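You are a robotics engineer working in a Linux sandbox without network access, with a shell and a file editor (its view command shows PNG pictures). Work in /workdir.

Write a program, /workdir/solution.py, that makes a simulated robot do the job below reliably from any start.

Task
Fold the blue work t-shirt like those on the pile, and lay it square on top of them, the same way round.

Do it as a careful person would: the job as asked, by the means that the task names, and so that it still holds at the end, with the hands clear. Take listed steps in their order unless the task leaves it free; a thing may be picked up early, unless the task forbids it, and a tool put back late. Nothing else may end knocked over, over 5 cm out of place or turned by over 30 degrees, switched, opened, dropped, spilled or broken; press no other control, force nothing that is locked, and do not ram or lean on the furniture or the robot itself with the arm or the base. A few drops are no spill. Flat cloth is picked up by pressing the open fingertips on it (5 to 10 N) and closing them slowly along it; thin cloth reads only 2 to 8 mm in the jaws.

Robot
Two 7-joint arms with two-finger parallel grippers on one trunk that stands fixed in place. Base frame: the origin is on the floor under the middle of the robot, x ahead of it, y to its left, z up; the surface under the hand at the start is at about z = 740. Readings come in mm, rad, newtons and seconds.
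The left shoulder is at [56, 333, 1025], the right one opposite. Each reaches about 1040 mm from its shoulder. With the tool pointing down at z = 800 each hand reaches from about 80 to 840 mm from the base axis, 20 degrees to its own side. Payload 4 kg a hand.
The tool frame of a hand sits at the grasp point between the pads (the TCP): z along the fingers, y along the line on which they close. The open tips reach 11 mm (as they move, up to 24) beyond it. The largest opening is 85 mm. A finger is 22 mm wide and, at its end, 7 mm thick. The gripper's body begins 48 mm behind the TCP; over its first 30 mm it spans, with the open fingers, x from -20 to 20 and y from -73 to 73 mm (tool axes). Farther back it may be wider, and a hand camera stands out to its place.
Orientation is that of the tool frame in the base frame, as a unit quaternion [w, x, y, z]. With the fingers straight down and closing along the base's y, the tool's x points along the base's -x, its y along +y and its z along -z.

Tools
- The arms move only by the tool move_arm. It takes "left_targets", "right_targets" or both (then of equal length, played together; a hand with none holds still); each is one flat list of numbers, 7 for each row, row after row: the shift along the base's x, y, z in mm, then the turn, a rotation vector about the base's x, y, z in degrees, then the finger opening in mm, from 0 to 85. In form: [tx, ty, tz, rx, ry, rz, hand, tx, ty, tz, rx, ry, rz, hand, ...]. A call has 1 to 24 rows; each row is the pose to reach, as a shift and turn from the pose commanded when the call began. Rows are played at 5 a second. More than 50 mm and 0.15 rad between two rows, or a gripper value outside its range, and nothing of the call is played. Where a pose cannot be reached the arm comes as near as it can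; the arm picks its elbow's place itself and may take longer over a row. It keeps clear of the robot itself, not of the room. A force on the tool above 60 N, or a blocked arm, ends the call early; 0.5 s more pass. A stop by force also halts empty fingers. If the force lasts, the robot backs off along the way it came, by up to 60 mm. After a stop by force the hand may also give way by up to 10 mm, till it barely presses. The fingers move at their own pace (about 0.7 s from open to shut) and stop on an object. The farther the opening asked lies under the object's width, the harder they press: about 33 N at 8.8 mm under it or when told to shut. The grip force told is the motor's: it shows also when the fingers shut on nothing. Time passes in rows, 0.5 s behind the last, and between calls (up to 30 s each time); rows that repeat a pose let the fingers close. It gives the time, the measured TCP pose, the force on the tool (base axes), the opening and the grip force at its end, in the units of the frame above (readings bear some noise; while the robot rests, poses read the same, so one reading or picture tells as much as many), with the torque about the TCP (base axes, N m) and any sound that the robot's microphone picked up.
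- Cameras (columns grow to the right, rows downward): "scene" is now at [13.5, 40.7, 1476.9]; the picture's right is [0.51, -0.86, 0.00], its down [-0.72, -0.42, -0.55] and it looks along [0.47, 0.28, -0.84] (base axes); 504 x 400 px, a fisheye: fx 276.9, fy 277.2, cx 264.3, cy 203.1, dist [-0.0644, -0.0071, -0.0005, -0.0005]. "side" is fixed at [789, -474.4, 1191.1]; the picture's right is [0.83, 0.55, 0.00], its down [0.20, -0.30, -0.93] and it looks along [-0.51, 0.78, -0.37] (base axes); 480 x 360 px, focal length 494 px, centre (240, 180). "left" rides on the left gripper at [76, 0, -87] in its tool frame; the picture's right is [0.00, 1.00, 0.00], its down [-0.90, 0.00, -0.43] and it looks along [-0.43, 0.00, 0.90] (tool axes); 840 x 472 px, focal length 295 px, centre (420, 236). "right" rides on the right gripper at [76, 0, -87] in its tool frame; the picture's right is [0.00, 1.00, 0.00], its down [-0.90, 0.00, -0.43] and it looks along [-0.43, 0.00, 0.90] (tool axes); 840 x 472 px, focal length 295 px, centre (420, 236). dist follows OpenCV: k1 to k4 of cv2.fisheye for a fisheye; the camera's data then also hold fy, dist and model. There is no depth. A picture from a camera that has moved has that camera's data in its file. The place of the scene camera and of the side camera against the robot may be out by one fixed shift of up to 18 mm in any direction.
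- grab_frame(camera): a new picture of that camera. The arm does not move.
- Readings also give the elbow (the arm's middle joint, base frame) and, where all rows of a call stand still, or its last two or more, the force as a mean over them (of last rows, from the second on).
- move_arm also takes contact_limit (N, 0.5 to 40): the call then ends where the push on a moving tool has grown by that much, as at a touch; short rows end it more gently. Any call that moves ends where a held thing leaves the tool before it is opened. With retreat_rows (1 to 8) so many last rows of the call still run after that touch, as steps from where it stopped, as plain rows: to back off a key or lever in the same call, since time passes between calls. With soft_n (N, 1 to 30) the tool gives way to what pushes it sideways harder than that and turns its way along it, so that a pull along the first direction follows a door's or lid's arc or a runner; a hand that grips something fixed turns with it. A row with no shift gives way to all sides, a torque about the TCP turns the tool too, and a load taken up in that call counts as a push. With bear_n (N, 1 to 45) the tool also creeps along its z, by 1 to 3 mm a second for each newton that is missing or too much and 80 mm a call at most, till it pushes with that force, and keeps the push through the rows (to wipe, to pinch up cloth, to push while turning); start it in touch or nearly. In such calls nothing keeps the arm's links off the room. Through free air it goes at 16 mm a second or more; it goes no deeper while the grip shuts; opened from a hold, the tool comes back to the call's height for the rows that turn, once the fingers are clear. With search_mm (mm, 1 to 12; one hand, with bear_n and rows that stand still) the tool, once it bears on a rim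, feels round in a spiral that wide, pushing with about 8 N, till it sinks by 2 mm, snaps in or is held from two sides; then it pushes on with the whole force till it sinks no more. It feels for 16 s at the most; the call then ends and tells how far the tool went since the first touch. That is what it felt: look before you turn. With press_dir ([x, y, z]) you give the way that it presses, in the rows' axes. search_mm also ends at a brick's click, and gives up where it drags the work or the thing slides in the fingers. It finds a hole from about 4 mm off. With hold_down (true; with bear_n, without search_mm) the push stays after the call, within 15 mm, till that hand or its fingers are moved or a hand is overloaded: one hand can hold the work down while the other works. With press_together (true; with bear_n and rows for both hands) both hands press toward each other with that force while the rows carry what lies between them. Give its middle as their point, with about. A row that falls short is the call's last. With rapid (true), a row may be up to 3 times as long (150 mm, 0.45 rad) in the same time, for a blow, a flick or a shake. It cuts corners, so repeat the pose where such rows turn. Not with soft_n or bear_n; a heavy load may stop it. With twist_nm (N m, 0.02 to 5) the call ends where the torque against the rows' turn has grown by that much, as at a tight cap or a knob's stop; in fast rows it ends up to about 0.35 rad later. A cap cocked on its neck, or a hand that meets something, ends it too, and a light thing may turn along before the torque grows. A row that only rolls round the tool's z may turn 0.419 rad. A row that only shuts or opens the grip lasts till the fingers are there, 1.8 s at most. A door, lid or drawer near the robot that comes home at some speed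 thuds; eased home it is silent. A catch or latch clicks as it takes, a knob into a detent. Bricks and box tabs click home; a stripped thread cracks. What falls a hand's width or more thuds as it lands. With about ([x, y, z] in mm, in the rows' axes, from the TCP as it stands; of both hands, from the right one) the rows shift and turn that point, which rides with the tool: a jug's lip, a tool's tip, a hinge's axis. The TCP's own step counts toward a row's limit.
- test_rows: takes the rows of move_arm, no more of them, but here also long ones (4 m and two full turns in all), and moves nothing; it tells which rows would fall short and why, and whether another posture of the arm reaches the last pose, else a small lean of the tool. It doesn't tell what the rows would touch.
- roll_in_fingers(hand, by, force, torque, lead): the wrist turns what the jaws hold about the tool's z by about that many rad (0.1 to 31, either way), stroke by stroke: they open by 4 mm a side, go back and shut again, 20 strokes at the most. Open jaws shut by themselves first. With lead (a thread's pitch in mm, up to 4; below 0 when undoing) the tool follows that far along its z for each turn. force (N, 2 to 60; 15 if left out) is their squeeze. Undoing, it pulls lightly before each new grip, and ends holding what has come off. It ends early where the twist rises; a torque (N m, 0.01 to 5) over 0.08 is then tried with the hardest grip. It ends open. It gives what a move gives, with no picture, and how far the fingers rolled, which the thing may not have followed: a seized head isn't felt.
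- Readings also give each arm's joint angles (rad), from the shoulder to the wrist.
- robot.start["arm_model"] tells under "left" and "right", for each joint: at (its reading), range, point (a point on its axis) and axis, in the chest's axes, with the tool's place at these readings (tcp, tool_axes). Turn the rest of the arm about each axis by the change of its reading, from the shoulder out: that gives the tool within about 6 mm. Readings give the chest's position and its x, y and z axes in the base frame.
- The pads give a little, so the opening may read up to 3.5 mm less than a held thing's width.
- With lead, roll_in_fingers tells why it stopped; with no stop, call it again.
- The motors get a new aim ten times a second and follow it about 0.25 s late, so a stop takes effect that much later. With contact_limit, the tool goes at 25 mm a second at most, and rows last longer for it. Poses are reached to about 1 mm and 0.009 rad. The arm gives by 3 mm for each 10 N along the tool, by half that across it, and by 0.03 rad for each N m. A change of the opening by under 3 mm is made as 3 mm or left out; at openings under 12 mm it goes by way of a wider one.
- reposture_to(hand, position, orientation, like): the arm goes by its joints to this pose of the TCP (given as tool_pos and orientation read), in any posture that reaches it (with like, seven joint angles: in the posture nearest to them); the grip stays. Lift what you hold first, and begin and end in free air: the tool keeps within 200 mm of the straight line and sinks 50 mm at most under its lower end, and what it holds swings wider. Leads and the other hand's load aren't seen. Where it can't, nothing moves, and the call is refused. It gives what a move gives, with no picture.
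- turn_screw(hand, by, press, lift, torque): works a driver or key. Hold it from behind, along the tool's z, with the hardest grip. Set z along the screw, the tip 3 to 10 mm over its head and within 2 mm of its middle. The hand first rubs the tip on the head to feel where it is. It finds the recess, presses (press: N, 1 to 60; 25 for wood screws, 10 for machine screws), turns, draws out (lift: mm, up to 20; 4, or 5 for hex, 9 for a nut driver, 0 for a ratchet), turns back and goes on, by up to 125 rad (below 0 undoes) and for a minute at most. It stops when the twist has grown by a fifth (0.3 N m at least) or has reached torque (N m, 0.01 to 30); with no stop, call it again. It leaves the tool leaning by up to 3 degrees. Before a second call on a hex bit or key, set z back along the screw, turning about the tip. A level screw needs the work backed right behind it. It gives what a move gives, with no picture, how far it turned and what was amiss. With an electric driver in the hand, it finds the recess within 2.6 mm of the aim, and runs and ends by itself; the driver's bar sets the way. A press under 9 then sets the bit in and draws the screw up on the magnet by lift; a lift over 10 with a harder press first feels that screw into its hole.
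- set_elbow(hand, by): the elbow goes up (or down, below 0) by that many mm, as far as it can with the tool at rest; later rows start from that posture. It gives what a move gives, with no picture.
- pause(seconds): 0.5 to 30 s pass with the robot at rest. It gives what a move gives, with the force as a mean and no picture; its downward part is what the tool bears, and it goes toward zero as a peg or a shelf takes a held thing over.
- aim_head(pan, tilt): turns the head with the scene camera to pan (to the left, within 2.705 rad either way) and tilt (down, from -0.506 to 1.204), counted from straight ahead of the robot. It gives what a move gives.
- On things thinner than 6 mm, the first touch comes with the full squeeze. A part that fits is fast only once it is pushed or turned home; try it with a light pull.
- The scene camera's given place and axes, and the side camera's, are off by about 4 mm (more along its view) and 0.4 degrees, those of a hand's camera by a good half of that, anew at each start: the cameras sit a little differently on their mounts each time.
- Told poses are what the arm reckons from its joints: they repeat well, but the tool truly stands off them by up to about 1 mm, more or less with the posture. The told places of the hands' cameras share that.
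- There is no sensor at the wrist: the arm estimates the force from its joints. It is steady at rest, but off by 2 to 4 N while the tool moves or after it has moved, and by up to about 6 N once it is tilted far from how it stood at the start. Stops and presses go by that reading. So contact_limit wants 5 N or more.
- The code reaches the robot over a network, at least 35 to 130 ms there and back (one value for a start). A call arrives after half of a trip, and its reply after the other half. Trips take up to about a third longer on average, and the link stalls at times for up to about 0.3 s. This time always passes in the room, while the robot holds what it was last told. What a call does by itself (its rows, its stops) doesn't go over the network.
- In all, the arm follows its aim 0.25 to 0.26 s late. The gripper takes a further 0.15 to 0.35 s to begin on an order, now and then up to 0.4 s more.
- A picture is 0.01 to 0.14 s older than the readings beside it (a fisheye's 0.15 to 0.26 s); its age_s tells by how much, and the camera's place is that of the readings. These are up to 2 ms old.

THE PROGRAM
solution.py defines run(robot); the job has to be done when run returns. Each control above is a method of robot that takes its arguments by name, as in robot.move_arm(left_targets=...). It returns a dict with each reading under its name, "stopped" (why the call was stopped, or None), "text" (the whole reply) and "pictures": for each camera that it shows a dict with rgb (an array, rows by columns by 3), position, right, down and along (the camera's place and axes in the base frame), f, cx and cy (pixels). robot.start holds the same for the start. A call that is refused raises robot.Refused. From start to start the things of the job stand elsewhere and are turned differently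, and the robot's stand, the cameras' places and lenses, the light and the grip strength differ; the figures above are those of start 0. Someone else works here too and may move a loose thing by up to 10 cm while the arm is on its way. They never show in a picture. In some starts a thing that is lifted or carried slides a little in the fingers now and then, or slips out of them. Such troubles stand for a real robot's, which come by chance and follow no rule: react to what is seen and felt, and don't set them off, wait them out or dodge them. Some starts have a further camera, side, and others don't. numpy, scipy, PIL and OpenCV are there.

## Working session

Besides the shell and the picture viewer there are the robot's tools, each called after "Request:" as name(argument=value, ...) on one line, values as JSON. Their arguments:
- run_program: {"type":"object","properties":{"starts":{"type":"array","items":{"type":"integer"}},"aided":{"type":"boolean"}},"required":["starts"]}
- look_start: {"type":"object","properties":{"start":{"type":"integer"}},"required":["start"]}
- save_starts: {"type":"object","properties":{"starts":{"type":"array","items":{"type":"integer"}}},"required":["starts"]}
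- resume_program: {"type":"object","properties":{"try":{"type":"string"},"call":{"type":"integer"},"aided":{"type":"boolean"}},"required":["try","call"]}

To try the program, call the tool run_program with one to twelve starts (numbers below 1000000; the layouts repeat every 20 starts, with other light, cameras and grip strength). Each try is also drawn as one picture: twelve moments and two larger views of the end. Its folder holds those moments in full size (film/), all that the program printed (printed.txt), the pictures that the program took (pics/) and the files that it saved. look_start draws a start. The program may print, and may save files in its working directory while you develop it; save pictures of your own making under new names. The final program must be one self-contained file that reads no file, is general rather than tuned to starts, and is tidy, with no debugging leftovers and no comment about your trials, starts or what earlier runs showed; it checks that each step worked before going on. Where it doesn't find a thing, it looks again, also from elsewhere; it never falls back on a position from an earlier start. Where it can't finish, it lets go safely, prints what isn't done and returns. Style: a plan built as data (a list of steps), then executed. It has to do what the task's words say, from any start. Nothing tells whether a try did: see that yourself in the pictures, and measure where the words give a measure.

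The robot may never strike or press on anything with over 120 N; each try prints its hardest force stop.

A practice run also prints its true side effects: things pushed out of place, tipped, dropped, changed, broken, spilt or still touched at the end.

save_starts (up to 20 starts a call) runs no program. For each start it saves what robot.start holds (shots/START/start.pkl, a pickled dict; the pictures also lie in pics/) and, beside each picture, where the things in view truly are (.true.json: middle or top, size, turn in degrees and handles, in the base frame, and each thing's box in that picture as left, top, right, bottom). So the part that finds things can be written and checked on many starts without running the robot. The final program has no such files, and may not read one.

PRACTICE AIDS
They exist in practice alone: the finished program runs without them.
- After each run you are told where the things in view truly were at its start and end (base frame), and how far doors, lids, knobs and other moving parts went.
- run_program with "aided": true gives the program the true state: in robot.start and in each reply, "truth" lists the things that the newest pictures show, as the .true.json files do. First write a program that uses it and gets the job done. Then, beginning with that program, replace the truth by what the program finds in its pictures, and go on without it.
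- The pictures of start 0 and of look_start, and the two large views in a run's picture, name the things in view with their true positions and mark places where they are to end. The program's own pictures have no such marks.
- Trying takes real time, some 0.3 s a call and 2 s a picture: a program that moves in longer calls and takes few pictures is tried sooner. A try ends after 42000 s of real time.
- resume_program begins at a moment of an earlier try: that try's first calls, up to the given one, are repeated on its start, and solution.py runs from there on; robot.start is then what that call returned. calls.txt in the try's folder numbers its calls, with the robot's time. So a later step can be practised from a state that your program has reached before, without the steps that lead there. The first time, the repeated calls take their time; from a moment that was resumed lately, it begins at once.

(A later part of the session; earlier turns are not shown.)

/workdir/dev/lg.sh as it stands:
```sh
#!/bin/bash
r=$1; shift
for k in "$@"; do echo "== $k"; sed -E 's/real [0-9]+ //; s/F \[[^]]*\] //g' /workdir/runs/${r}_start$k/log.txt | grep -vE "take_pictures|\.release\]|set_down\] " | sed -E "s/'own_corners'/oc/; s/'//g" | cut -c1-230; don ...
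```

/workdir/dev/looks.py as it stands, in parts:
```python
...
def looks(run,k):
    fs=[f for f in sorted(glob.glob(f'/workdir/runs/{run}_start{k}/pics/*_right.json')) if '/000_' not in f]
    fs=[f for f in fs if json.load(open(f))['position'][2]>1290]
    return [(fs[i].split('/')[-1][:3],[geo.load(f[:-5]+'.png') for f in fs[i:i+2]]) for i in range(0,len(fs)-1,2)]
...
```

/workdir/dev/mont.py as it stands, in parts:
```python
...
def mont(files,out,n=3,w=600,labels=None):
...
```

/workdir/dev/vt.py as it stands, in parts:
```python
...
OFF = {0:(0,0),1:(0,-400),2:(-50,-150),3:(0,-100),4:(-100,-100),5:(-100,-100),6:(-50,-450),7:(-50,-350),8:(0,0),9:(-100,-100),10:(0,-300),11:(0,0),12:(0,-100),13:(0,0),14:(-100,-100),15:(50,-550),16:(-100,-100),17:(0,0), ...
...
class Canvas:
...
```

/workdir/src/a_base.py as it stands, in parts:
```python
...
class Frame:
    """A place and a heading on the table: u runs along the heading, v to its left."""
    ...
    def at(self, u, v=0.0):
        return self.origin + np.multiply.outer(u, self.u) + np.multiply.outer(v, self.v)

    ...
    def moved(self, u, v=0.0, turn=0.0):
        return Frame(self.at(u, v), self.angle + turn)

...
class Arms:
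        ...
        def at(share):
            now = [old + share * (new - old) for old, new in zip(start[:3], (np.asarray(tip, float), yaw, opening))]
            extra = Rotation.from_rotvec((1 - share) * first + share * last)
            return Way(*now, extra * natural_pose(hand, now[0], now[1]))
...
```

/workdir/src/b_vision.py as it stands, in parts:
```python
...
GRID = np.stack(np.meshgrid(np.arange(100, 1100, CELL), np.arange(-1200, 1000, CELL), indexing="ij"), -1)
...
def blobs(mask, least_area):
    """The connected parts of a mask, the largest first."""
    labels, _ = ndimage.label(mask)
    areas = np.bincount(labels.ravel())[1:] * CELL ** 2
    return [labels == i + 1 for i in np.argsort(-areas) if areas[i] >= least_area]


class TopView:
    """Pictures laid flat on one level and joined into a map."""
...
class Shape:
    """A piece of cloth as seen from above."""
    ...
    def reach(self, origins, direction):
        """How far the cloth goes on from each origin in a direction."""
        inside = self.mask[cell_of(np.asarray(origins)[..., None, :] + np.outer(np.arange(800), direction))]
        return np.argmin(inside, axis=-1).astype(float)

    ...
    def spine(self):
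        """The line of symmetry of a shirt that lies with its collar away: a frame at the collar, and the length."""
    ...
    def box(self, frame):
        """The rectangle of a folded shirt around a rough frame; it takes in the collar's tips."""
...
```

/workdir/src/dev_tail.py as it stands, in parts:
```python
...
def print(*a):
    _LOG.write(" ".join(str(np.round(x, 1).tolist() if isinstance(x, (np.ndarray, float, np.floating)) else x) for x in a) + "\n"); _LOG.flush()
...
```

```bash
cd /workdir && bash dev/lg.sh 026 84 95 | awk '/== /{print} /open the shirt/{f=1} /find the pile/{f=0} f' | cut -c1-180 | head -130; python3 dev/ends.py 026 600 80 81 84
```

```text
== 84
step: open the shirt by its sleeves
30 [open_by_sleeves.pinch] t 61.1  | l [339, 70, 745] lean 0 w 4.0 g 28.8 | r [366, -136, 747] lean 0 w 3.6 g 33.5
31 [run.open_by_sleeves] t 65.5  | l [220, 373, 1327] lean 34 w 4.0 g 29.0 J [-0.1, -0.6, -0.0, 1.3, 0.1, 1.8, 0.2] | r [220, -199, 1288] lean 23 w 3.6 g 33.5
32 [run.open_by_sleeves] t 70.0  | l [591, 241, 765] lean 0 w 4.0 g 28.8 | r [655, -234, 819] lean 0 w 3.6 g 33.0
     truth {centre: [563, 8, 754], top_z: 805, oc: [[364, -199, 742], [321, 240, 753], [562, 250, 754], [658, -273, 749]], neck: [626, 72, 741]} 0.5 pic 38
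step: lay it out face down
44 [lay_face_down.pinch] t 91.8  | l [349, 222, 744] lean 0 w 2.3 g 25.9 | r [386, -186, 745] lean 0 w 4.4 g 32.5
45 [lay_face_down.carry] t 97.2  | l [872, 107, 1413] lean 77 w 2.0 g 24.2 | r [838, -293, 1415] lean 68 w 4.0 g 31.6
47 [lay_face_down.carry] t 98.4  | l [872, 107, 1413] lean 77 w 2.0 g 24.3 | r [838, -293, 1414] lean 68 w 4.0 g 30.8
49 [lay_face_down.carry] t 104.0  | l [265, 159, 753] lean 4 w 2.0 g 24.0 | r [230, -241, 755] lean 18 w 4.0 g 31.1
     truth {centre: [565, -79, 746], top_z: 773, oc: [[208, -267, 742], [234, 181, 749], [749, 104, 741], [690, -317, 750]], neck: [841, -100, 742]} 0.9 pic 55
step: fold in the sleeves
61 [fold_in.pinch] t 124.9  | l [759, 142, 746] lean 3 w 2.9 g 36.8 | r [702, -342, 747] lean 0 w 4.4 g 26.6
62 [fold_in.fold_over] t 127.8  | l [740, -21, 753] lean 12 w 2.9 g 36.5
65 [fold_in.fold_over] t 134.8  | r [722, -129, 758] lean 0 w 4.0 g 25.9
     truth {centre: [574, -69, 750], top_z: 784, oc: [[229, -289, 752], [260, 192, 747], [764, 66, 749], [721, -147, 751]], neck: [843, -100, 742]} 0.6 pic 71
step: bring the hem on to the table
step: fold in the lower sides
77 [fold_in.pinch] t 155.4  | l [289, 167, 744] lean 0 w 3.2 g 27.5 | r [268, -262, 745] lean 11 w 4.0 g 35.1
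78 [fold_in.fold_over] t 157.5  | l [288, 0, 758] lean 0 w 3.2 g 27.6
81 [fold_in.fold_over] t 164.9  | r [285, -78, 760] lean 0 w 3.6 g 35.0
     truth {centre: [575, -65, 750], top_z: 785, oc: [[251, -100, 759], [257, -18, 757], [765, 66, 749], [720, -147, 751]], neck: [843, -100, 742]} 0.5 pic 87
step: straighten the sides
93 [fold_in.pinch] t 187.3  | l [580, 71, 747] lean 0 w 7.5 g 6.3 | r [578, -194, 747] lean 0 w 4.8 g 34.6
94 [fold_in.fold_over] t 188.7  | l [576, 46, 757] lean 0 w 3.6 g 36.0
97 [fold_in.fold_over] t 193.6  | r [579, -165, 757] lean 0 w 4.8 g 34.3
     truth {centre: [575, -66, 750], top_z: 784, oc: [[251, -100, 759], [264, -32, 755], [764, 66, 749], [717, -147, 751]], neck: [848, -102, 742]} 0.5 pic 103
109 [fold_in.pinch] t 215.8  | l [745, 68, 745] lean 5 w 3.6 g 31.9 | r [726, -205, 746] lean 0 w 3.6 g 31.4
110 [fold_in.fold_over] t 217.9  | l [742, 28, 754] lean 9 w 3.6 g 31.8
113 [fold_in.fold_over] t 223.3  | r [728, -178, 757] lean 0 w 3.6 g 31.8
     truth {centre: [577, -66, 750], top_z: 783, oc: [[251, -100, 759], [264, -32, 755], [768, 35, 757], [720, -141, 755]], neck: [852, -105, 742]} 0.5 pic 119
124 [fold_in.pinch] t 246.5  | l [528, 72, 746] lean 1 w 6.8 g 3.6
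125 [fold_in.fold_over] t 248.6  | l [525, 48, 757] lean 1 w 3.6 g 36.1
     truth {centre: [577, -66, 750], top_z: 784, oc: [[253, -98, 759], [269, -28, 755], [768, 35, 757], [720, -141, 755]], neck: [852, -105, 742]} 0.5 pic 131
step: fold it in half
137 [fold_in_half.take_edge] t 268.3  | l [266, 59, 746] lean 6 w 3.6 g 37.1 | r [250, -123, 746] lean 6 w 3.2 g 36.4 J [1.0, 0.5, 0.1, 2.4, 0.2, 0.2, -2.8]
138 [fold_in_half.carry] t 269.2  | l [247, 64, 752] lean 1 w 3.6 g 36.8 | r [229, -122, 753] lean 5 w 3.2 g 37.0
139 [fold_in_half.fold_over] t 274.7  | l [797, 11, 768] lean 18 w 3.6 g 36.8 | r [780, -177, 769] lean 7 w 3.2 g 36.3
     truth {centre: [684, -80, 754], top_z: 792, oc: [[789, -141, 756], [785, -22, 751], [761, 41, 753], [724, -152, 753]], neck: [851, -103, 742]} 0.3 pic 145
step: turn it round on the table
151 [turn_round.slide] t 297.1  | l [543, 74, 750] lean 1 w 40.0 g 1.5 | r [360, -138, 751] lean 0 w 40.0 g 1.1
152 [turn_round.slide] t 298.9  | l [540, 74, 836] lean 1 w 39.6 g 0.1 | r [361, -136, 839] lean 0 w 39.6 g 0.1
     truth {centre: [455, -25, 753], top_z: 785, oc: [[404, -137, 754], [531, -116, 752], [591, -85, 752], [389, -73, 752]], neck: [459, -205, 742]} 0.3 pic 156
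162 [turn_round.slide] t 316.4  | l [500, 50, 750] lean 0 w 40.0 g 1.3 | r [292, -132, 752] lean 0 w 40.8 g 1.3
163 [turn_round.slide] t 318.2  | l [500, 49, 837] lean 0 w 39.6 g 0.1 | r [291, -132, 841] lean 0 w 40.8 g 0.0
     truth {centre: [401, -41, 753], top_z: 790, oc: [[290, -2, 756], [308, -112, 752], [341, -172, 753], [352, 20, 752]], neck: [211, -55, 742]} 0.3 pic 167
step: bring the pile within reach
     truth {centre: [401, -41, 753], top_z: 790, oc: [[290, -2, 756], [308, -112, 752], [341, -172, 753], [352, 20, 752]], neck: [211, -55, 742]} 0.3 pic 171
step: lay the shirt on the pile
178 [lay_on_pile.take_edge] t 342.6  | l [543, 68, 752] lean 11 w 7.2 g 33.6 | r [553, -127, 752] lean 11 w 7.5 g 34.7
179 [lay_on_pile.carry] t 348.8  | l [567, -340, 1158] lean 47 w 6.0 g 28.3 | r [573, -545, 1160] lean 7 w 6.0 g 29.8
180 [lay_on_pile.carry] t 350.8  | l [577, -339, 1148] lean 47 w 6.0 g 28.3 | r [583, -545, 1150] lean 7 w 6.0 g 29.8
182 [lay_on_pile.carry] t 354.7  | l [213, -354, 796] lean 19 w 4.8 g 24.0 | r [221, -560, 794] lean 0 w 6.4 g 31.1
step: check how it lies
     truth {centre: [357, -449, 793], top_z: 823, oc: [[468, -385, 790], [450, -486, 791], [429, -583, 780], [437, -377, 796]], neck: [561, -448, 781]} 0.3 pic 188
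step: put the pile back in its place
done
== 95
== 95
variant 95 {}
step: open the shirt by its sleeves
31 [open_by_sleeves.pinch] t 70.2  | l [554, -401, 749] lean 33 w 7.5 g 3.3 | r [506, -602, 745] lean 0 w 3.6 g 26.5
32 [run.open_by_sleeves] t 74.6  | l [362, -90, 1321] lean 27 w 4.4 g 25.3 | r [363, -662, 1286] lean 19 w 3.2 g 26.4
33 [run.open_by_sleeves] t 79.6  | l [732, -221, 759] lean 31 w 4.4 g 24.6 | r [797, -697, 815] lean 23 w 3.2 g 27.0
     truth {centre: [710, -461, 756], top_z: 822, oc: [[502, -681, 742], [437, -233, 752], [717, -198, 744], [818, -730, 741]], neck: [759, -407, 741]} 0.5 pic 40
step: lay it out face down
46 [lay_face_down.pinch] t 110.4  | l [458, -263, 744] lean 1 w 7.5 g 2.9 | r [515, -666, 745] lean 0 w 7.2 g 3.2
47 [lay_face_down.carry] t 116.3  | l [840, -229, 1411] lean 111 w 2.3 g 22.0 | r [839, -631, 1412] lean 75 w 4.0 g 26.9
49 [lay_face_down.carry] t 117.2  | l [840, -229, 1411] lean 111 w 2.3 g 21.7 | r [839, -631, 1412] lean 75 w 4.0 g 26.4
50 [lay_face_down.carry] t 123.1  | l [279, -229, 804] lean 9 w 2.3 g 22.3 | r [279, -631, 806] lean 0 w 3.6 g 27.2
51 [lay_face_down.carry] t 124.8  | l [230, -229, 753] lean 18 w 2.3 g 22.2 | r [229, -633, 753] lean 0 w 3.6 g 26.7
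     truth {centre: [567, -448, 730], top_z: 771, oc: [[339, -671, 589], [332, -205, 592], [739, -207, 741], [742, -680, 741]], neck: [841, -464, 742]} 0.7 pic 57
step: fold in the sleeves
63 [fold_in.pinch] t 153.4  | l [738, -194, 749] lean 27 w 7.5 g 4.5 | r [713, -712, 748] lean 14 w 7.2 g 4.6
64 [fold_in.fold_over] t 156.7  | l [738, -412, 765] lean 74 w 3.6 g 27.1
67 [fold_in.fold_over] t 164.7  | r [715, -500, 757] lean 0 w 3.6 g 27.2
     truth {centre: [574, -454, 737], top_z: 787, oc: [[317, -678, 622], [328, -208, 647], [774, -385, 756], [745, -527, 762]], neck: [848, -470, 742]} 0.5 pic 73
step: bring the hem on to the table
78 [slide_up.slide] t 183.7  | r [923, -473, 740] lean 31 w 85.5 g 0.0
79 [slide_up.slide] t 185.5  | r [922, -472, 822] lean 33 w 85.2 g 0.0
     truth {centre: [687, -462, 748], top_z: 783, oc: [[375, -712, 746], [350, -234, 746], [891, -384, 754], [852, -526, 778]], neck: [976, -458, 742]} 0.6 pic 83
step: fold in the lower sides
89 [fold_in.pinch] t 210.2  | l [391, -278, 744] lean 0 w 4.4 g 22.3 | r [392, -680, 745] lean 1 w 6.4 g 4.7
90 [fold_in.fold_over] t 212.2  | l [400, -417, 757] lean 22 w 4.4 g 22.2
93 [fold_in.fold_over] t 218.6  | r [397, -530, 758] lean 0 w 4.0 g 26.1
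     truth {centre: [687, -464, 749], top_z: 783, oc: [[375, -545, 761], [360, -388, 772], [891, -384, 754], [852, -526, 778]], neck: [976, -458, 742]} 0.5 pic 99
step: straighten the sides
step: fold it in half
106 [fold_in_half.take_edge] t 249.9  | l [377, -390, 749] lean 14 w 6.4 g 12.7 | r [377, -575, 747] lean 5 w 4.4 g 26.8
107 [fold_in_half.carry] t 252.4  | l [229, -392, 746] lean 17 w 5.2 g 27.2 | r [234, -578, 753] lean 0 w 4.0 g 26.6
108 [fold_in_half.fold_over] t 258.2  | l [766, -380, 769] lean 75 w 4.4 g 26.9 | r [771, -564, 769] lean 9 w 4.0 g 26.8
     truth {centre: [678, -470, 755], top_z: 803, oc: [[799, -541, 763], [839, -405, 759], [751, -390, 749], [730, -538, 756]], neck: [844, -462, 742]} 0.3 pic 115
step: turn it round on the table
122 [turn_round.slide] t 287.7  | l [685, -248, 754] lean 28 w 40.4 g 0.3 | r [504, -458, 751] lean 0 w 40.8 g 0.6
123 [turn_round.slide] t 289.7  | l [685, -246, 837] lean 28 w 39.3 g 0.0 | r [505, -456, 838] lean 0 w 40.4 g 0.1
     truth {centre: [597, -356, 754], top_z: 802, oc: [[522, -471, 753], [663, -521, 754], [684, -430, 749], [524, -403, 755]], neck: [605, -525, 742]} 0.3 pic 127
133 [turn_round.slide] t 312.0  | l [645, -184, 752] lean 14 w 39.3 g 0.5 | r [434, -363, 750] lean 0 w 40.0 g 0.2
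134 [turn_round.slide] t 313.2  | l [644, -182, 838] lean 16 w 39.3 g 0.0 | r [435, -361, 838] lean 0 w 39.6 g 0.0
     truth {centre: [546, -281, 753], top_z: 800, oc: [[427, -220, 753], [379, -332, 754], [472, -361, 749], [497, -215, 755]], neck: [374, -304, 742]} 0.3 pic 138
step: bring the pile within reach
     truth {centre: [546, -281, 753], top_z: 800, oc: [[427, -220, 753], [379, -332, 754], [472, -361, 749], [497, -215, 755]], neck: [374, -304, 742]} 0.3 pic 142
143 [bring_pile_near.push_pile] t 330.5  | r [524, -1099, 801] lean 45 w 83.6 g 0.0
144 [push_pile.touch_down] t 333.6 TOUCH | r [525, -1099, 752] lean 45 w 83.6 g 0.2
trouble: the fingers did not get down beside the pile
145 [run.let_go] t 335.2  | l [388, 609, 1096] lean 1 w 39.3 g 0.0 | r [529, -1097, 760] lean 45 w 40.8 g 2.0
146 [run.let_go] t 336.7  | l [388, 608, 1096] lean 1 w 39.3 g 0.1 | r [525, -1098, 860] lean 38 w 40.0 g 0.1
step: bring the pile within reach
     truth {centre: [546, -281, 753], top_z: 800, oc: [[427, -220, 753], [379, -332, 754], [472, -361, 749], [497, -215, 755]], neck: [374, -304, 742]} 0.3 pic 150
     truth {centre: [546, -281, 753], top_z: 800, oc: [[427, -220, 753], [379, -332, 754], [472, -361, 749], [497, -215, 755]], neck: [374, -304, 742]} 0.3 pic 154
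155 [bring_pile_near.push_pile] t 353.2  | r [525, -1099, 805] lean 45 w 85.2 g 0.1
156 [push_pile.touch_down] t 356.5 TOUCH | r [526, -1099, 751] lean 45 w 85.2 g 0.0
trouble: the fingers did not get down beside the pile
157 [run.let_go] t 357.9  | l [388, 609, 1096] lean 1 w 39.3 g 0.0 | r [532, -1097, 760] lean 45 w 40.4 g 1.7
158 [run.let_go] t 359.4  | l [388, 608, 1096] lean 1 w 39.3 g 0.0 | r [527, -1098, 861] lean 38 w 39.6 g 0.1
step: bring the pile within reach
     truth {centre: [546, -281, 753], top_z: 800, oc: [[427, -220, 753], [379, -332, 754], [472, -361, 749], [497, -215, 755]], neck: [374, -304, 742]} 0.3 pic 162
     truth {centre: [546, -281, 753], top_z: 800, oc: [[427, -220, 753], [379, -332, 754], [472, -361, 749], [497, -215, 755]], neck: [374, -304, 742]} 0.3 pic 166
167 [bring_pile_near.push_pile] t 376.0  | r [525, -1101, 804] lean 45 w 85.2 g 0.1
168 [push_pile.touch_down] t 379.2 TOUCH | r [526, -1100, 752] lean 45 w 85.2 g 0.1
trouble: the fingers did not get down beside the pile
169 [run.let_go] t 381.0  | l [388, 609, 1096] lean 1 w 39.3 g 0.1 | r [528, -1100, 760] lean 45 w 38.7 g 0.9
170 [run.let_go] t 383.7  | l [388, 608, 1096] lean 1 w 39.3 g 0.0 | r [526, -1100, 860] lean 38 w 41.2 g 0.0
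not done: bring the pile within reach; lay the shirt on the pile; check how it lies; put the pile back in its place
80 pile box 361x276 at [0. 4.] turn 0.4 | extent u -182 180 v -135 145 | own 362x281 fill 0.93
80 end box 383x344 at [  9. -17.] turn -1.7 | extent u -185 198 v -195 159 | own 386x351 fill 0.85
81 pile box 359x276 at [-0. -0.] turn -0.8 | extent u -179 178 v -138 141 | own 358x277 fill 0.95
81 end box 360x314 at [13. -7.] turn 8.2 | extent u -183 198 v -184 158 | own 360x324 fill 0.90
84 pile box 363x280 at [1. 2.] turn 1.1 | extent u -183 182 v -137 144 | own 367x285 fill 0.92
84 end box 375x307 at [7. 1.] turn -1.0 | extent u -182 194 v -153 157 | own 374x310 fill 0.94
```

```bash
cd /workdir && head -60 runs/026_start82/calls.txt | cut -c1-260 | tail -25; ls runs/026_start82 runs/026_start82/pics | head -70 | tr '\n' ' '; python3 - <<'EOF'
import glob,cv2,numpy as np,sys
sys.path.insert(0,'dev'); from mont import mont
ims=[];lab=[]
for r in ('026_start80','026_start81','026_start82','026_start99','026_start95','023_start62'):
    L=sorted(f for f in glob.glob(f'runs/{r}/pics/*_left.png') if '/000_' not in f)
    f=L[1]; n=int(f.split('/')[-1][:3])
    for g in (f,f'runs/{r}/pics/{n+1:03d}_right.png'):
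        im=cv2.imread(g); 
        im=(255*(im/255.)**0.7).astype(np.uint8)
        ims.append(im[60:400,180:660]); lab.append(r[-7:]+g.split('/')[-1])
mont(ims,'v/m.png',4,480,lab)
EOF
```

```text
36 81.0 s grab_frame
37 82.2 s move_arm
38 82.3 s grab_frame
39 86.8 s move_arm
40 86.9 s grab_frame
41 87.2 s grab_frame
42 89.2 s move_arm
43 90.4 s move_arm
44 97.8 s move_arm
45 103.3 s move_arm
46 103.5 s grab_frame
47 104.7 s move_arm
48 104.8 s grab_frame
49 108.1 s move_arm
50 109.5 s move_arm
51 113.1 s move_arm
52 115.1 s move_arm
53 117.8 s move_arm
54 120.0 s move_arm
55 121.2 s move_arm
56 123.8 s move_arm
57 123.9 s grab_frame
58 125.2 s move_arm
59 125.3 s grab_frame
60 126.9 s move_arm
runs/026_start82: calls.txt film film.png log.txt pics printed.txt solution.py  runs/026_start82/pics: 000_left.json 000_left.png 000_right.json 000_right.png 000_scene.json 000_scene.png 000_side.json 000_side.png 006_right.json 006_right.png 008_right.json 008_right.png 015_right.json 015_right.png 017_right.json 017_right.png 020_right.json 020_right.png 022_right.json 022_right.png 029_right.json 029_right.png 031_right.json 031_right.png 034_left.json 034_left.png 035_right.json 035_right.png 047_right.json 047_right.png 049_right.json 049_right.png 052_left.json 052_left.png 053_right.json 053_right.png 060_scene.json 060_scene.png 062_scene.json 062_scene.png 073_right.json 073_right.png 075_right.json 075_right.png 080_right.json 080_right.png 082_right.json 082_right.png 085_left.json 085_left.png 086_right.json 086_right.png 097_right.json 097_right.png 099_right.json 099_right.png 104_right.json 104_right.png 106_right.json 106_right.png 
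```

View /workdir/v/m.png

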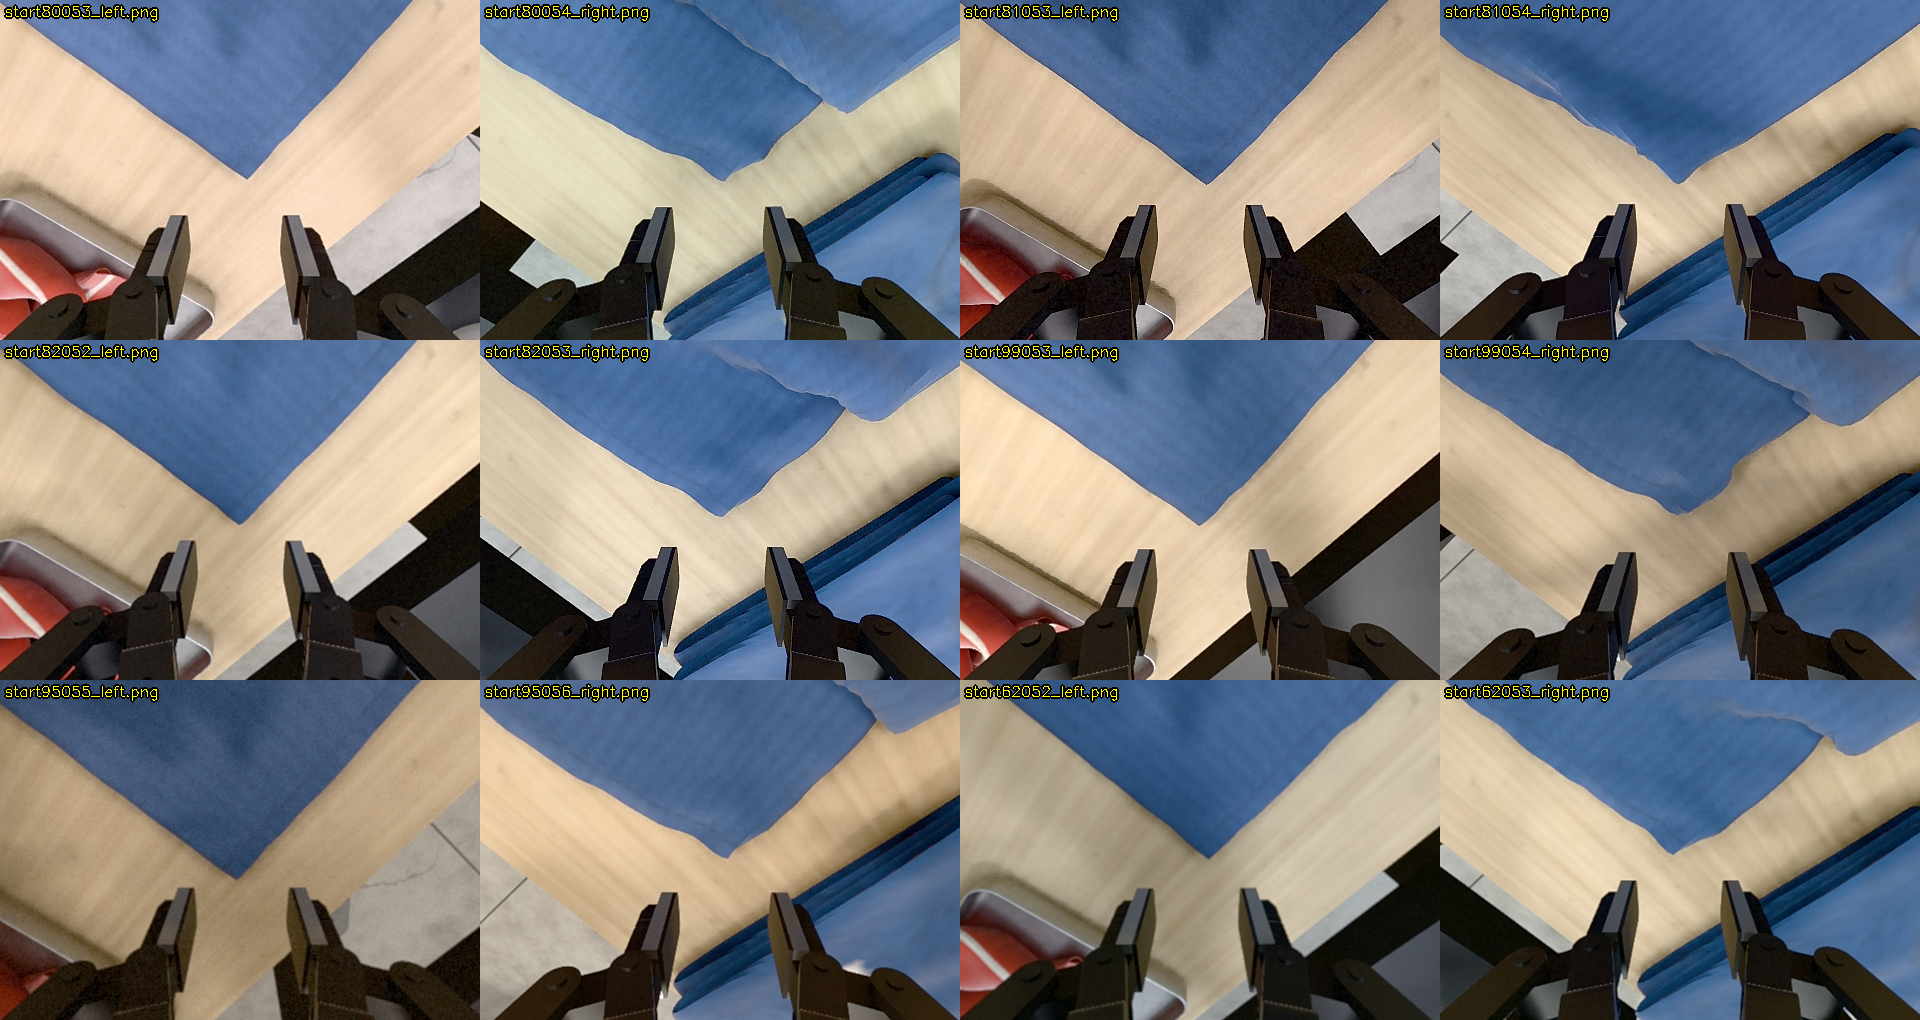

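```bash
cd /workdir && for d in runs/023_* runs/026_*; do echo -n "$(basename $d): "; awk '/step: lay it/{f=1} f&&/carry/{n++; if(n<=2) l=$0; if(n==2){print l; exit}}' $d/log.txt | sed -E 's/real [0-9]+ //g; s/lean [0-9]+ //g; s/\[[a-z_.]+\] t [0-9.]+//g; s/J \[[^]]*\]//g' | cut -c1-210; done; python3 - <<'EOF'
import glob,cv2,numpy as np,sys
sys.path.insert(0,'dev'); from mont import mont
ims=[];lab=[]
for r in ('026_start80','026_start81','026_start82','026_start84','026_start95','023_start60','023_start62','023_start68'):
    L=sorted(f for f in glob.glob(f'runs/{r}/pics/*_scene.png') if '/000_' not in f)
    for g in (L[0],L[-1]):
        im=cv2.imread(g); im=(255*(im/255.)**0.7).astype(np.uint8)
        ims.append(im); lab.append(r[-7:]+g.split('/')[-1])
mont(ims,'v/m.png',4,490,lab)
EOF
```

```text
023_start60: 47   | l [967, 210, 1427] F [0.7, -0.3, -0.8] w 2.1 g 17.4 | r [935, -201, 1426] F [0.1, 2.8, -0.6] w 3.9 g 27.2
023_start62: 47   | l [923, 62, 1424] F [3.3, -0.6, 1.4] w 1.5 g 21.6 | r [894, -349, 1423] F [3.4, 4.0, -1.3] w 3.3 g 24.4
023_start63: 46   | l [971, 93, 1426] F [1.8, -1.1, 0.0] w 2.0 g 30.3 | r [930, -311, 1425] F [-1.2, 3.5, -3.8] w 2.9 g 36.0
023_start64: 47   | l [868, 107, 1423] F [-0.5, 0.8, -3.7] w 2.0 g 24.3 | r [830, -304, 1421] F [0.9, -2.3, -1.5] w 4.1 g 9.6
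023_start65: 47   | l [876, 88, 1423] F [-1.6, -2.4, -2.4] w 2.0 g 24.4 | r [830, -322, 1423] F [-2.2, 1.1, 0.0] w 3.5 g 31.2
023_start68: 47   | l [967, 219, 1429] F [0.6, 0.5, 0.3] w 2.0 g 26.4 | r [939, -193, 1429] F [2.6, 1.9, -0.7] w 3.5 g 27.6
026_start80: 47   | l [962, 231, 1419] F [-1.1, -1.0, -0.1] w 2.0 g 30.8 | r [943, -171, 1417] F [-1.3, 2.5, -0.3] w 3.6 g 32.5
026_start81: 48   | l [890, -158, 1409] F [0.6, 1.1, -0.5] w 1.9 g 16.8 | r [880, -561, 1412] F [3.0, 2.1, -1.9] w 4.1 g 33.6
026_start82: 47   | l [910, 74, 1413] F [2.6, -2.1, -0.3] w 1.1 g 13.9 | r [892, -327, 1411] F [-0.9, 0.2, 0.1] w 3.5 g 28.6
026_start84: 47   | l [872, 107, 1413] F [-1.0, -0.1, 0.0] w 2.0 g 24.3 | r [838, -293, 1414] F [4.4, -0.4, -3.9] w 4.0 g 30.8
026_start95: 49   | l [840, -229, 1411] F [5.2, 0.4, 0.7] w 2.3 g 21.7 | r [839, -631, 1412] F [-1.4, 3.4, -0.3] w 4.0 g 26.4
026_start99: 
```

View /workdir/v/m.png

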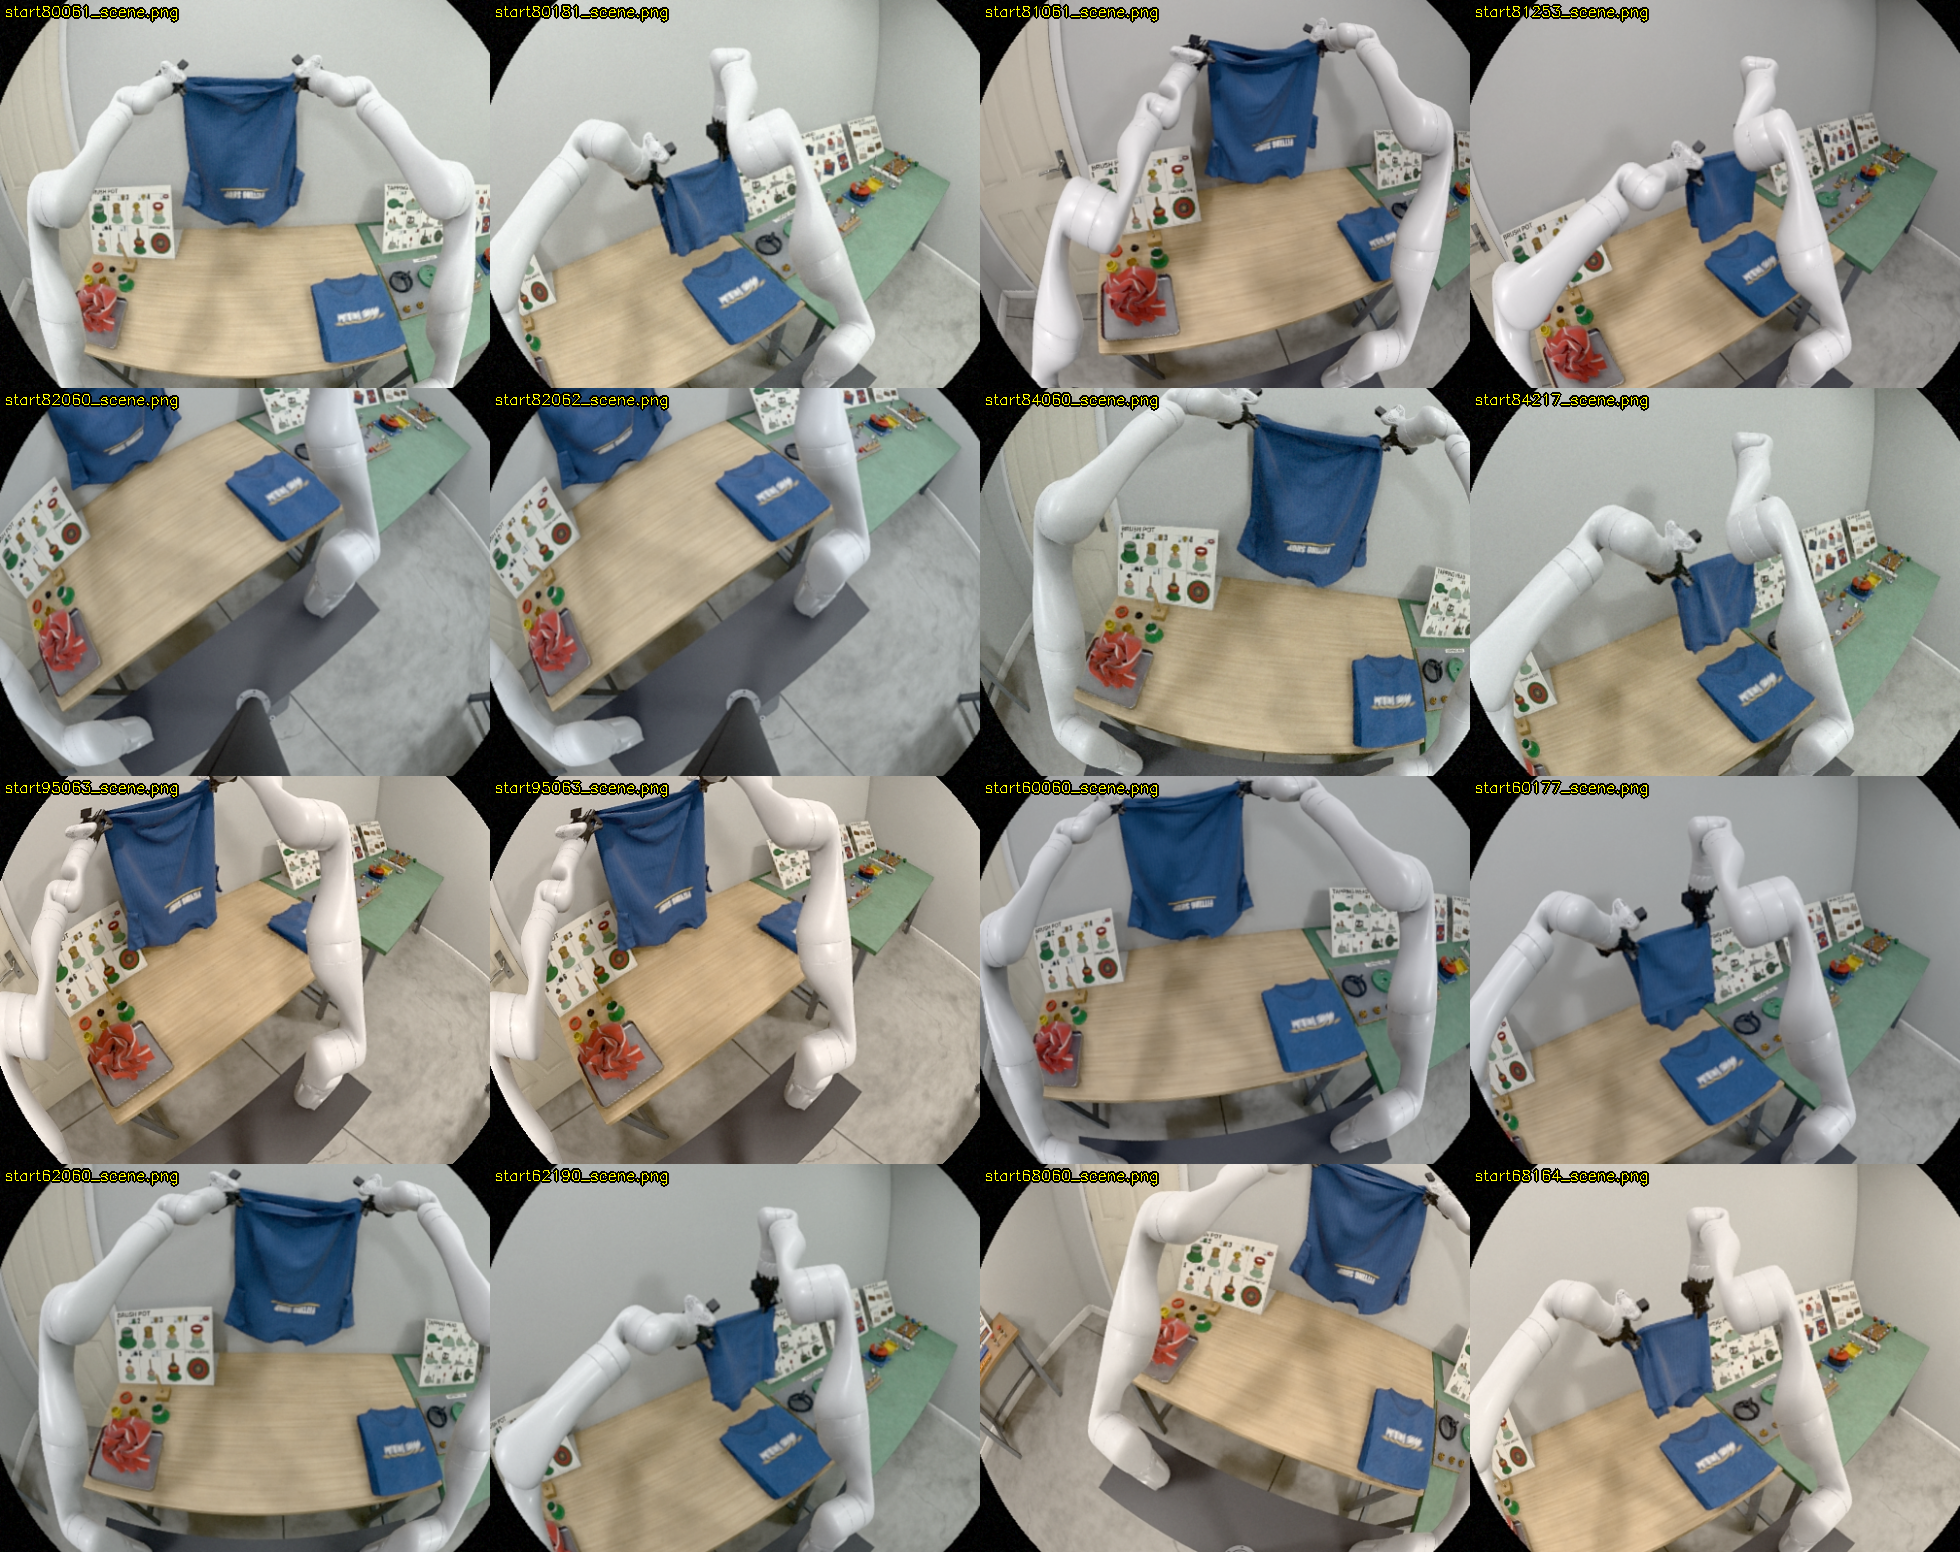

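```bash
cd /workdir && cat > dev/wid.py <<'EOF'
# usage: wid.py RUN_start:strip_index:end_index ... : half widths of strip, pack and end along the length
exec(open('/workdir/dev/looks.py').read().split("if __name__")[0])
ims=[];lab=[]
for a in sys.argv[1:]:
    a=a.split(':'); r,k=a[0].split('_'); k=int(k); dx,dy=OFF[k%20]; L=dict(looks(r,k)); print(a[0])
    us=np.arange(-60,-661,-40.)
    for i,n in enumerate(a[1:]):
        end=i==len(a)-2; v=TopView(L[n],790 if end else 745)
        m=[m for m in blobs(v.cloth,50000)]
        m=min(m,key=lambda m:abs(GRID[m][:,1].mean()-dy-(-352 if end else 50))); sh=Shape(m)
        if end or sh.area<130000: b=sh.box(Frame(sh.centre,0)); f=b.frame.moved(b.length/2); ln=b.length
        else: f,ln=sh.spine()
        u=us[us>-ln+10]; l,rr=(sh.reach(f.at(u),s*f.v) for s in (1,-1))
        print(f'  {n} len {ln:.0f} W',' '.join(f'{x:3.0f}' for x in l+rr),'| l',' '.join(f'{x:3.0f}' for x in l))
        c=Canvas(v.rgb,sh.centre[0]-(230 if ln<450 else 350),sh.centre[0]+(230 if ln<450 else 350),sh.centre[1]-200,sh.centre[1]+200,0.8,0.65)
        if end: ims.append(c.im); lab.append(a[0]+':'+n)
mont(ims,'/workdir/v/m.png',5,390,lab)
EOF
for k in 63 64 65 68; do python3 - <<EOF
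exec(open('/workdir/dev/looks.py').read().split("if __name__")[0])
print($k,[n for n,_ in looks('023',$k)][4:])
EOF
done
```

```text
63 ['047', '069', '089', '108', '126', '143', '155', '167', '185']
64 ['047', '070', '091', '103', '122', '142', '155', '171', '183', '195']
65 ['047', '070', '090', '109', '122', '139', '151', '163']
68 ['047', '070', '090', '109', '126', '138', '150', '169']
```

```bash
cd /workdir && python3 dev/wid.py 023_60:090:109:123:140:182 023_62:090:109:136:153:195 023_63:108:126:143:185 023_68:090:109:126:169 026_80:090:109:123:139:186 026_84:089:108:159:175:222 026_81:102:121:181:199:260
```

```text
023_60
  090 len 661 W 273 272 277 279 282 287 299 320 346 369 396 416 431 446 464 | l 125 129 132 136 138 143 155 167 177 186 198 208 215 223 233
  109 len 657 W 271 273 279 281 283 292 297 298 295 295 295 293 285 271 261 | l 121 128 132 137 139 146 150 151 149 149 148 146 141 135 130
  123 len 655 W 273 273 278 282 282 283 277 283 288 292 291 291 283 268 264 | l 131 137 139 143 143 142 134 140 144 148 147 145 141 135 131
  140 len 390 W 268 276 285 287 293 301 306 310 | l 133 139 142 146 146 150 154 156
  182 len 400 W 291 293 291 305 311 313 317 315 303 | l 140 144 144 156 156 156 158 158 156
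023_62
  090 len 658 W 268 279 286 292 301 310 311 323 340 347 356 378 395 418 440 | l 137 140 142 146 151 155 154 162 170 173 181 191 196 204 210
  109 len 661 W 268 277 285 290 303 309 311 305 302 293 283 279 263 246 241 | l 135 139 141 144 154 156 155 151 148 146 142 141 129 126 122
  136 len 647 W 282 285 281 279 265 263 273 290 291 289 288 283 265 253 251 | l 136 138 137 136 126 139 144 147 145 146 145 141 132 129 129
  153 len 371 W 276 282 285 289 296 299 307 310 | l 140 142 143 145 147 150 154 152
  195 len 386 W 290 297 305 302 301 307 316 313 | l 144 146 151 152 150 151 156 154
023_63
  108 len 645 W 290 278 276 290 304 296 308 314 317 316 306 294 286 256 228 | l 144 139 135 136 143 151 160 163 164 160 151 144 140 131 126
  126 len 642 W 297 283 283 289 299 283 279 262 255 244 275 287 281 254 239 | l 148 144 143 143 144 146 145 132 134 133 139 136 132 123 113
  143 len 387 W 287 284 284 298 312 313 312 313 | l 146 146 146 151 153 160 162 167
  185 len 406 W 286 288 303 314 321 312 318 315 318 | l 133 133 149 160 162 153 161 159 162
023_68
  090 len 673 W 266 279 283 279 284 286 297 317 348 370 396 411 435 456 474 342 | l 133 136 140 138 140 144 157 169 181 187 199 202 216 228 240 145
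  109 len 666 W 266 280 284 282 286 284 290 292 296 298 276 264 256 252 246 | l 135 140 142 141 141 140 144 147 147 148 142 135 129 124 114
  126 len 380 W 272 281 286 287 292 294 293 298 | l 141 142 144 143 145 147 146 142
  169 len 393 W 273 281 291 301 295 295 293 291 289 | l 133 135 143 154 148 148 144 143 143
026_80
  090 len 664 W 269 265 263 283 301 287 301 327 357 385 409 431 447 459 470 | l 126 130 127 145 146 145 153 164 179 195 206 215 221 224 228
  109 len 654 W 266 265 266 288 303 294 300 300 300 291 284 272 247 244 233 | l 134 135 133 148 151 147 148 148 147 144 142 137 130 126 117
  123 len 655 W 273 268 266 285 293 283 282 287 295 295 287 278 255 249 235 | l 126 129 127 143 147 143 146 146 146 144 140 137 131 127 117
  139 len 349 W 275 270 278 296 306 296 307 | l 134 135 138 151 155 146 147
  186 len 382 W 285 319 349 347 341 343 313 307 | l 159 163 173 173 173 171 173 170
026_84
  089 len 665 W 276 286 315 310 300 293 312 326 348 380 406 428 448 464 478 | l 124 127 158 154 145 140 158 173 185 196 207 215 222 227 231
  108 len 657 W 275 285 316 312 302 298 310 310 306 296 284 267 243 232 222 | l 126 129 160 157 148 143 154 157 156 151 142 134 121 116 111
  159 len 654 W 265 259 256 284 288 283 284 278 280 288 283 270 250 238 228 | l 128 131 132 144 144 137 137 129 133 143 142 136 126 120 114
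  175 len 355 W 272 278 282 296 298 290 296 278 | l 135 139 141 151 151 143 143 133
  222 len 375 W 299 305 313 311 301 303 309 299 | l 150 154 158 156 154 152 154 144
026_81
  102 len 690 W 260 306 310 303 308 314 322 329 335 344 366 391 417 441 463 433 | l 150 152 154 155 155 157 161 164 166 170 182 197 213 229 244 212
  121 len 679 W 265 308 311 303 312 313 317 313 299 284 273 255 236 231 222 219 | l 152 154 155 154 154 155 158 156 147 138 136 129 124 116 111 107
  181 len 672 W 278 283 277 291 295 281 266 272 289 287 280 267 249 238 224 219 | l 148 144 138 144 147 139 132 140 142 140 137 133 129 122 116 112
  199 len 348 W 287 286 285 299 306 307 307 | l 156 149 143 148 152 153 154
  260 len 361 W 314 314 312 313 312 312 308 300 | l 152 155 157 157 156 156 153 153
```

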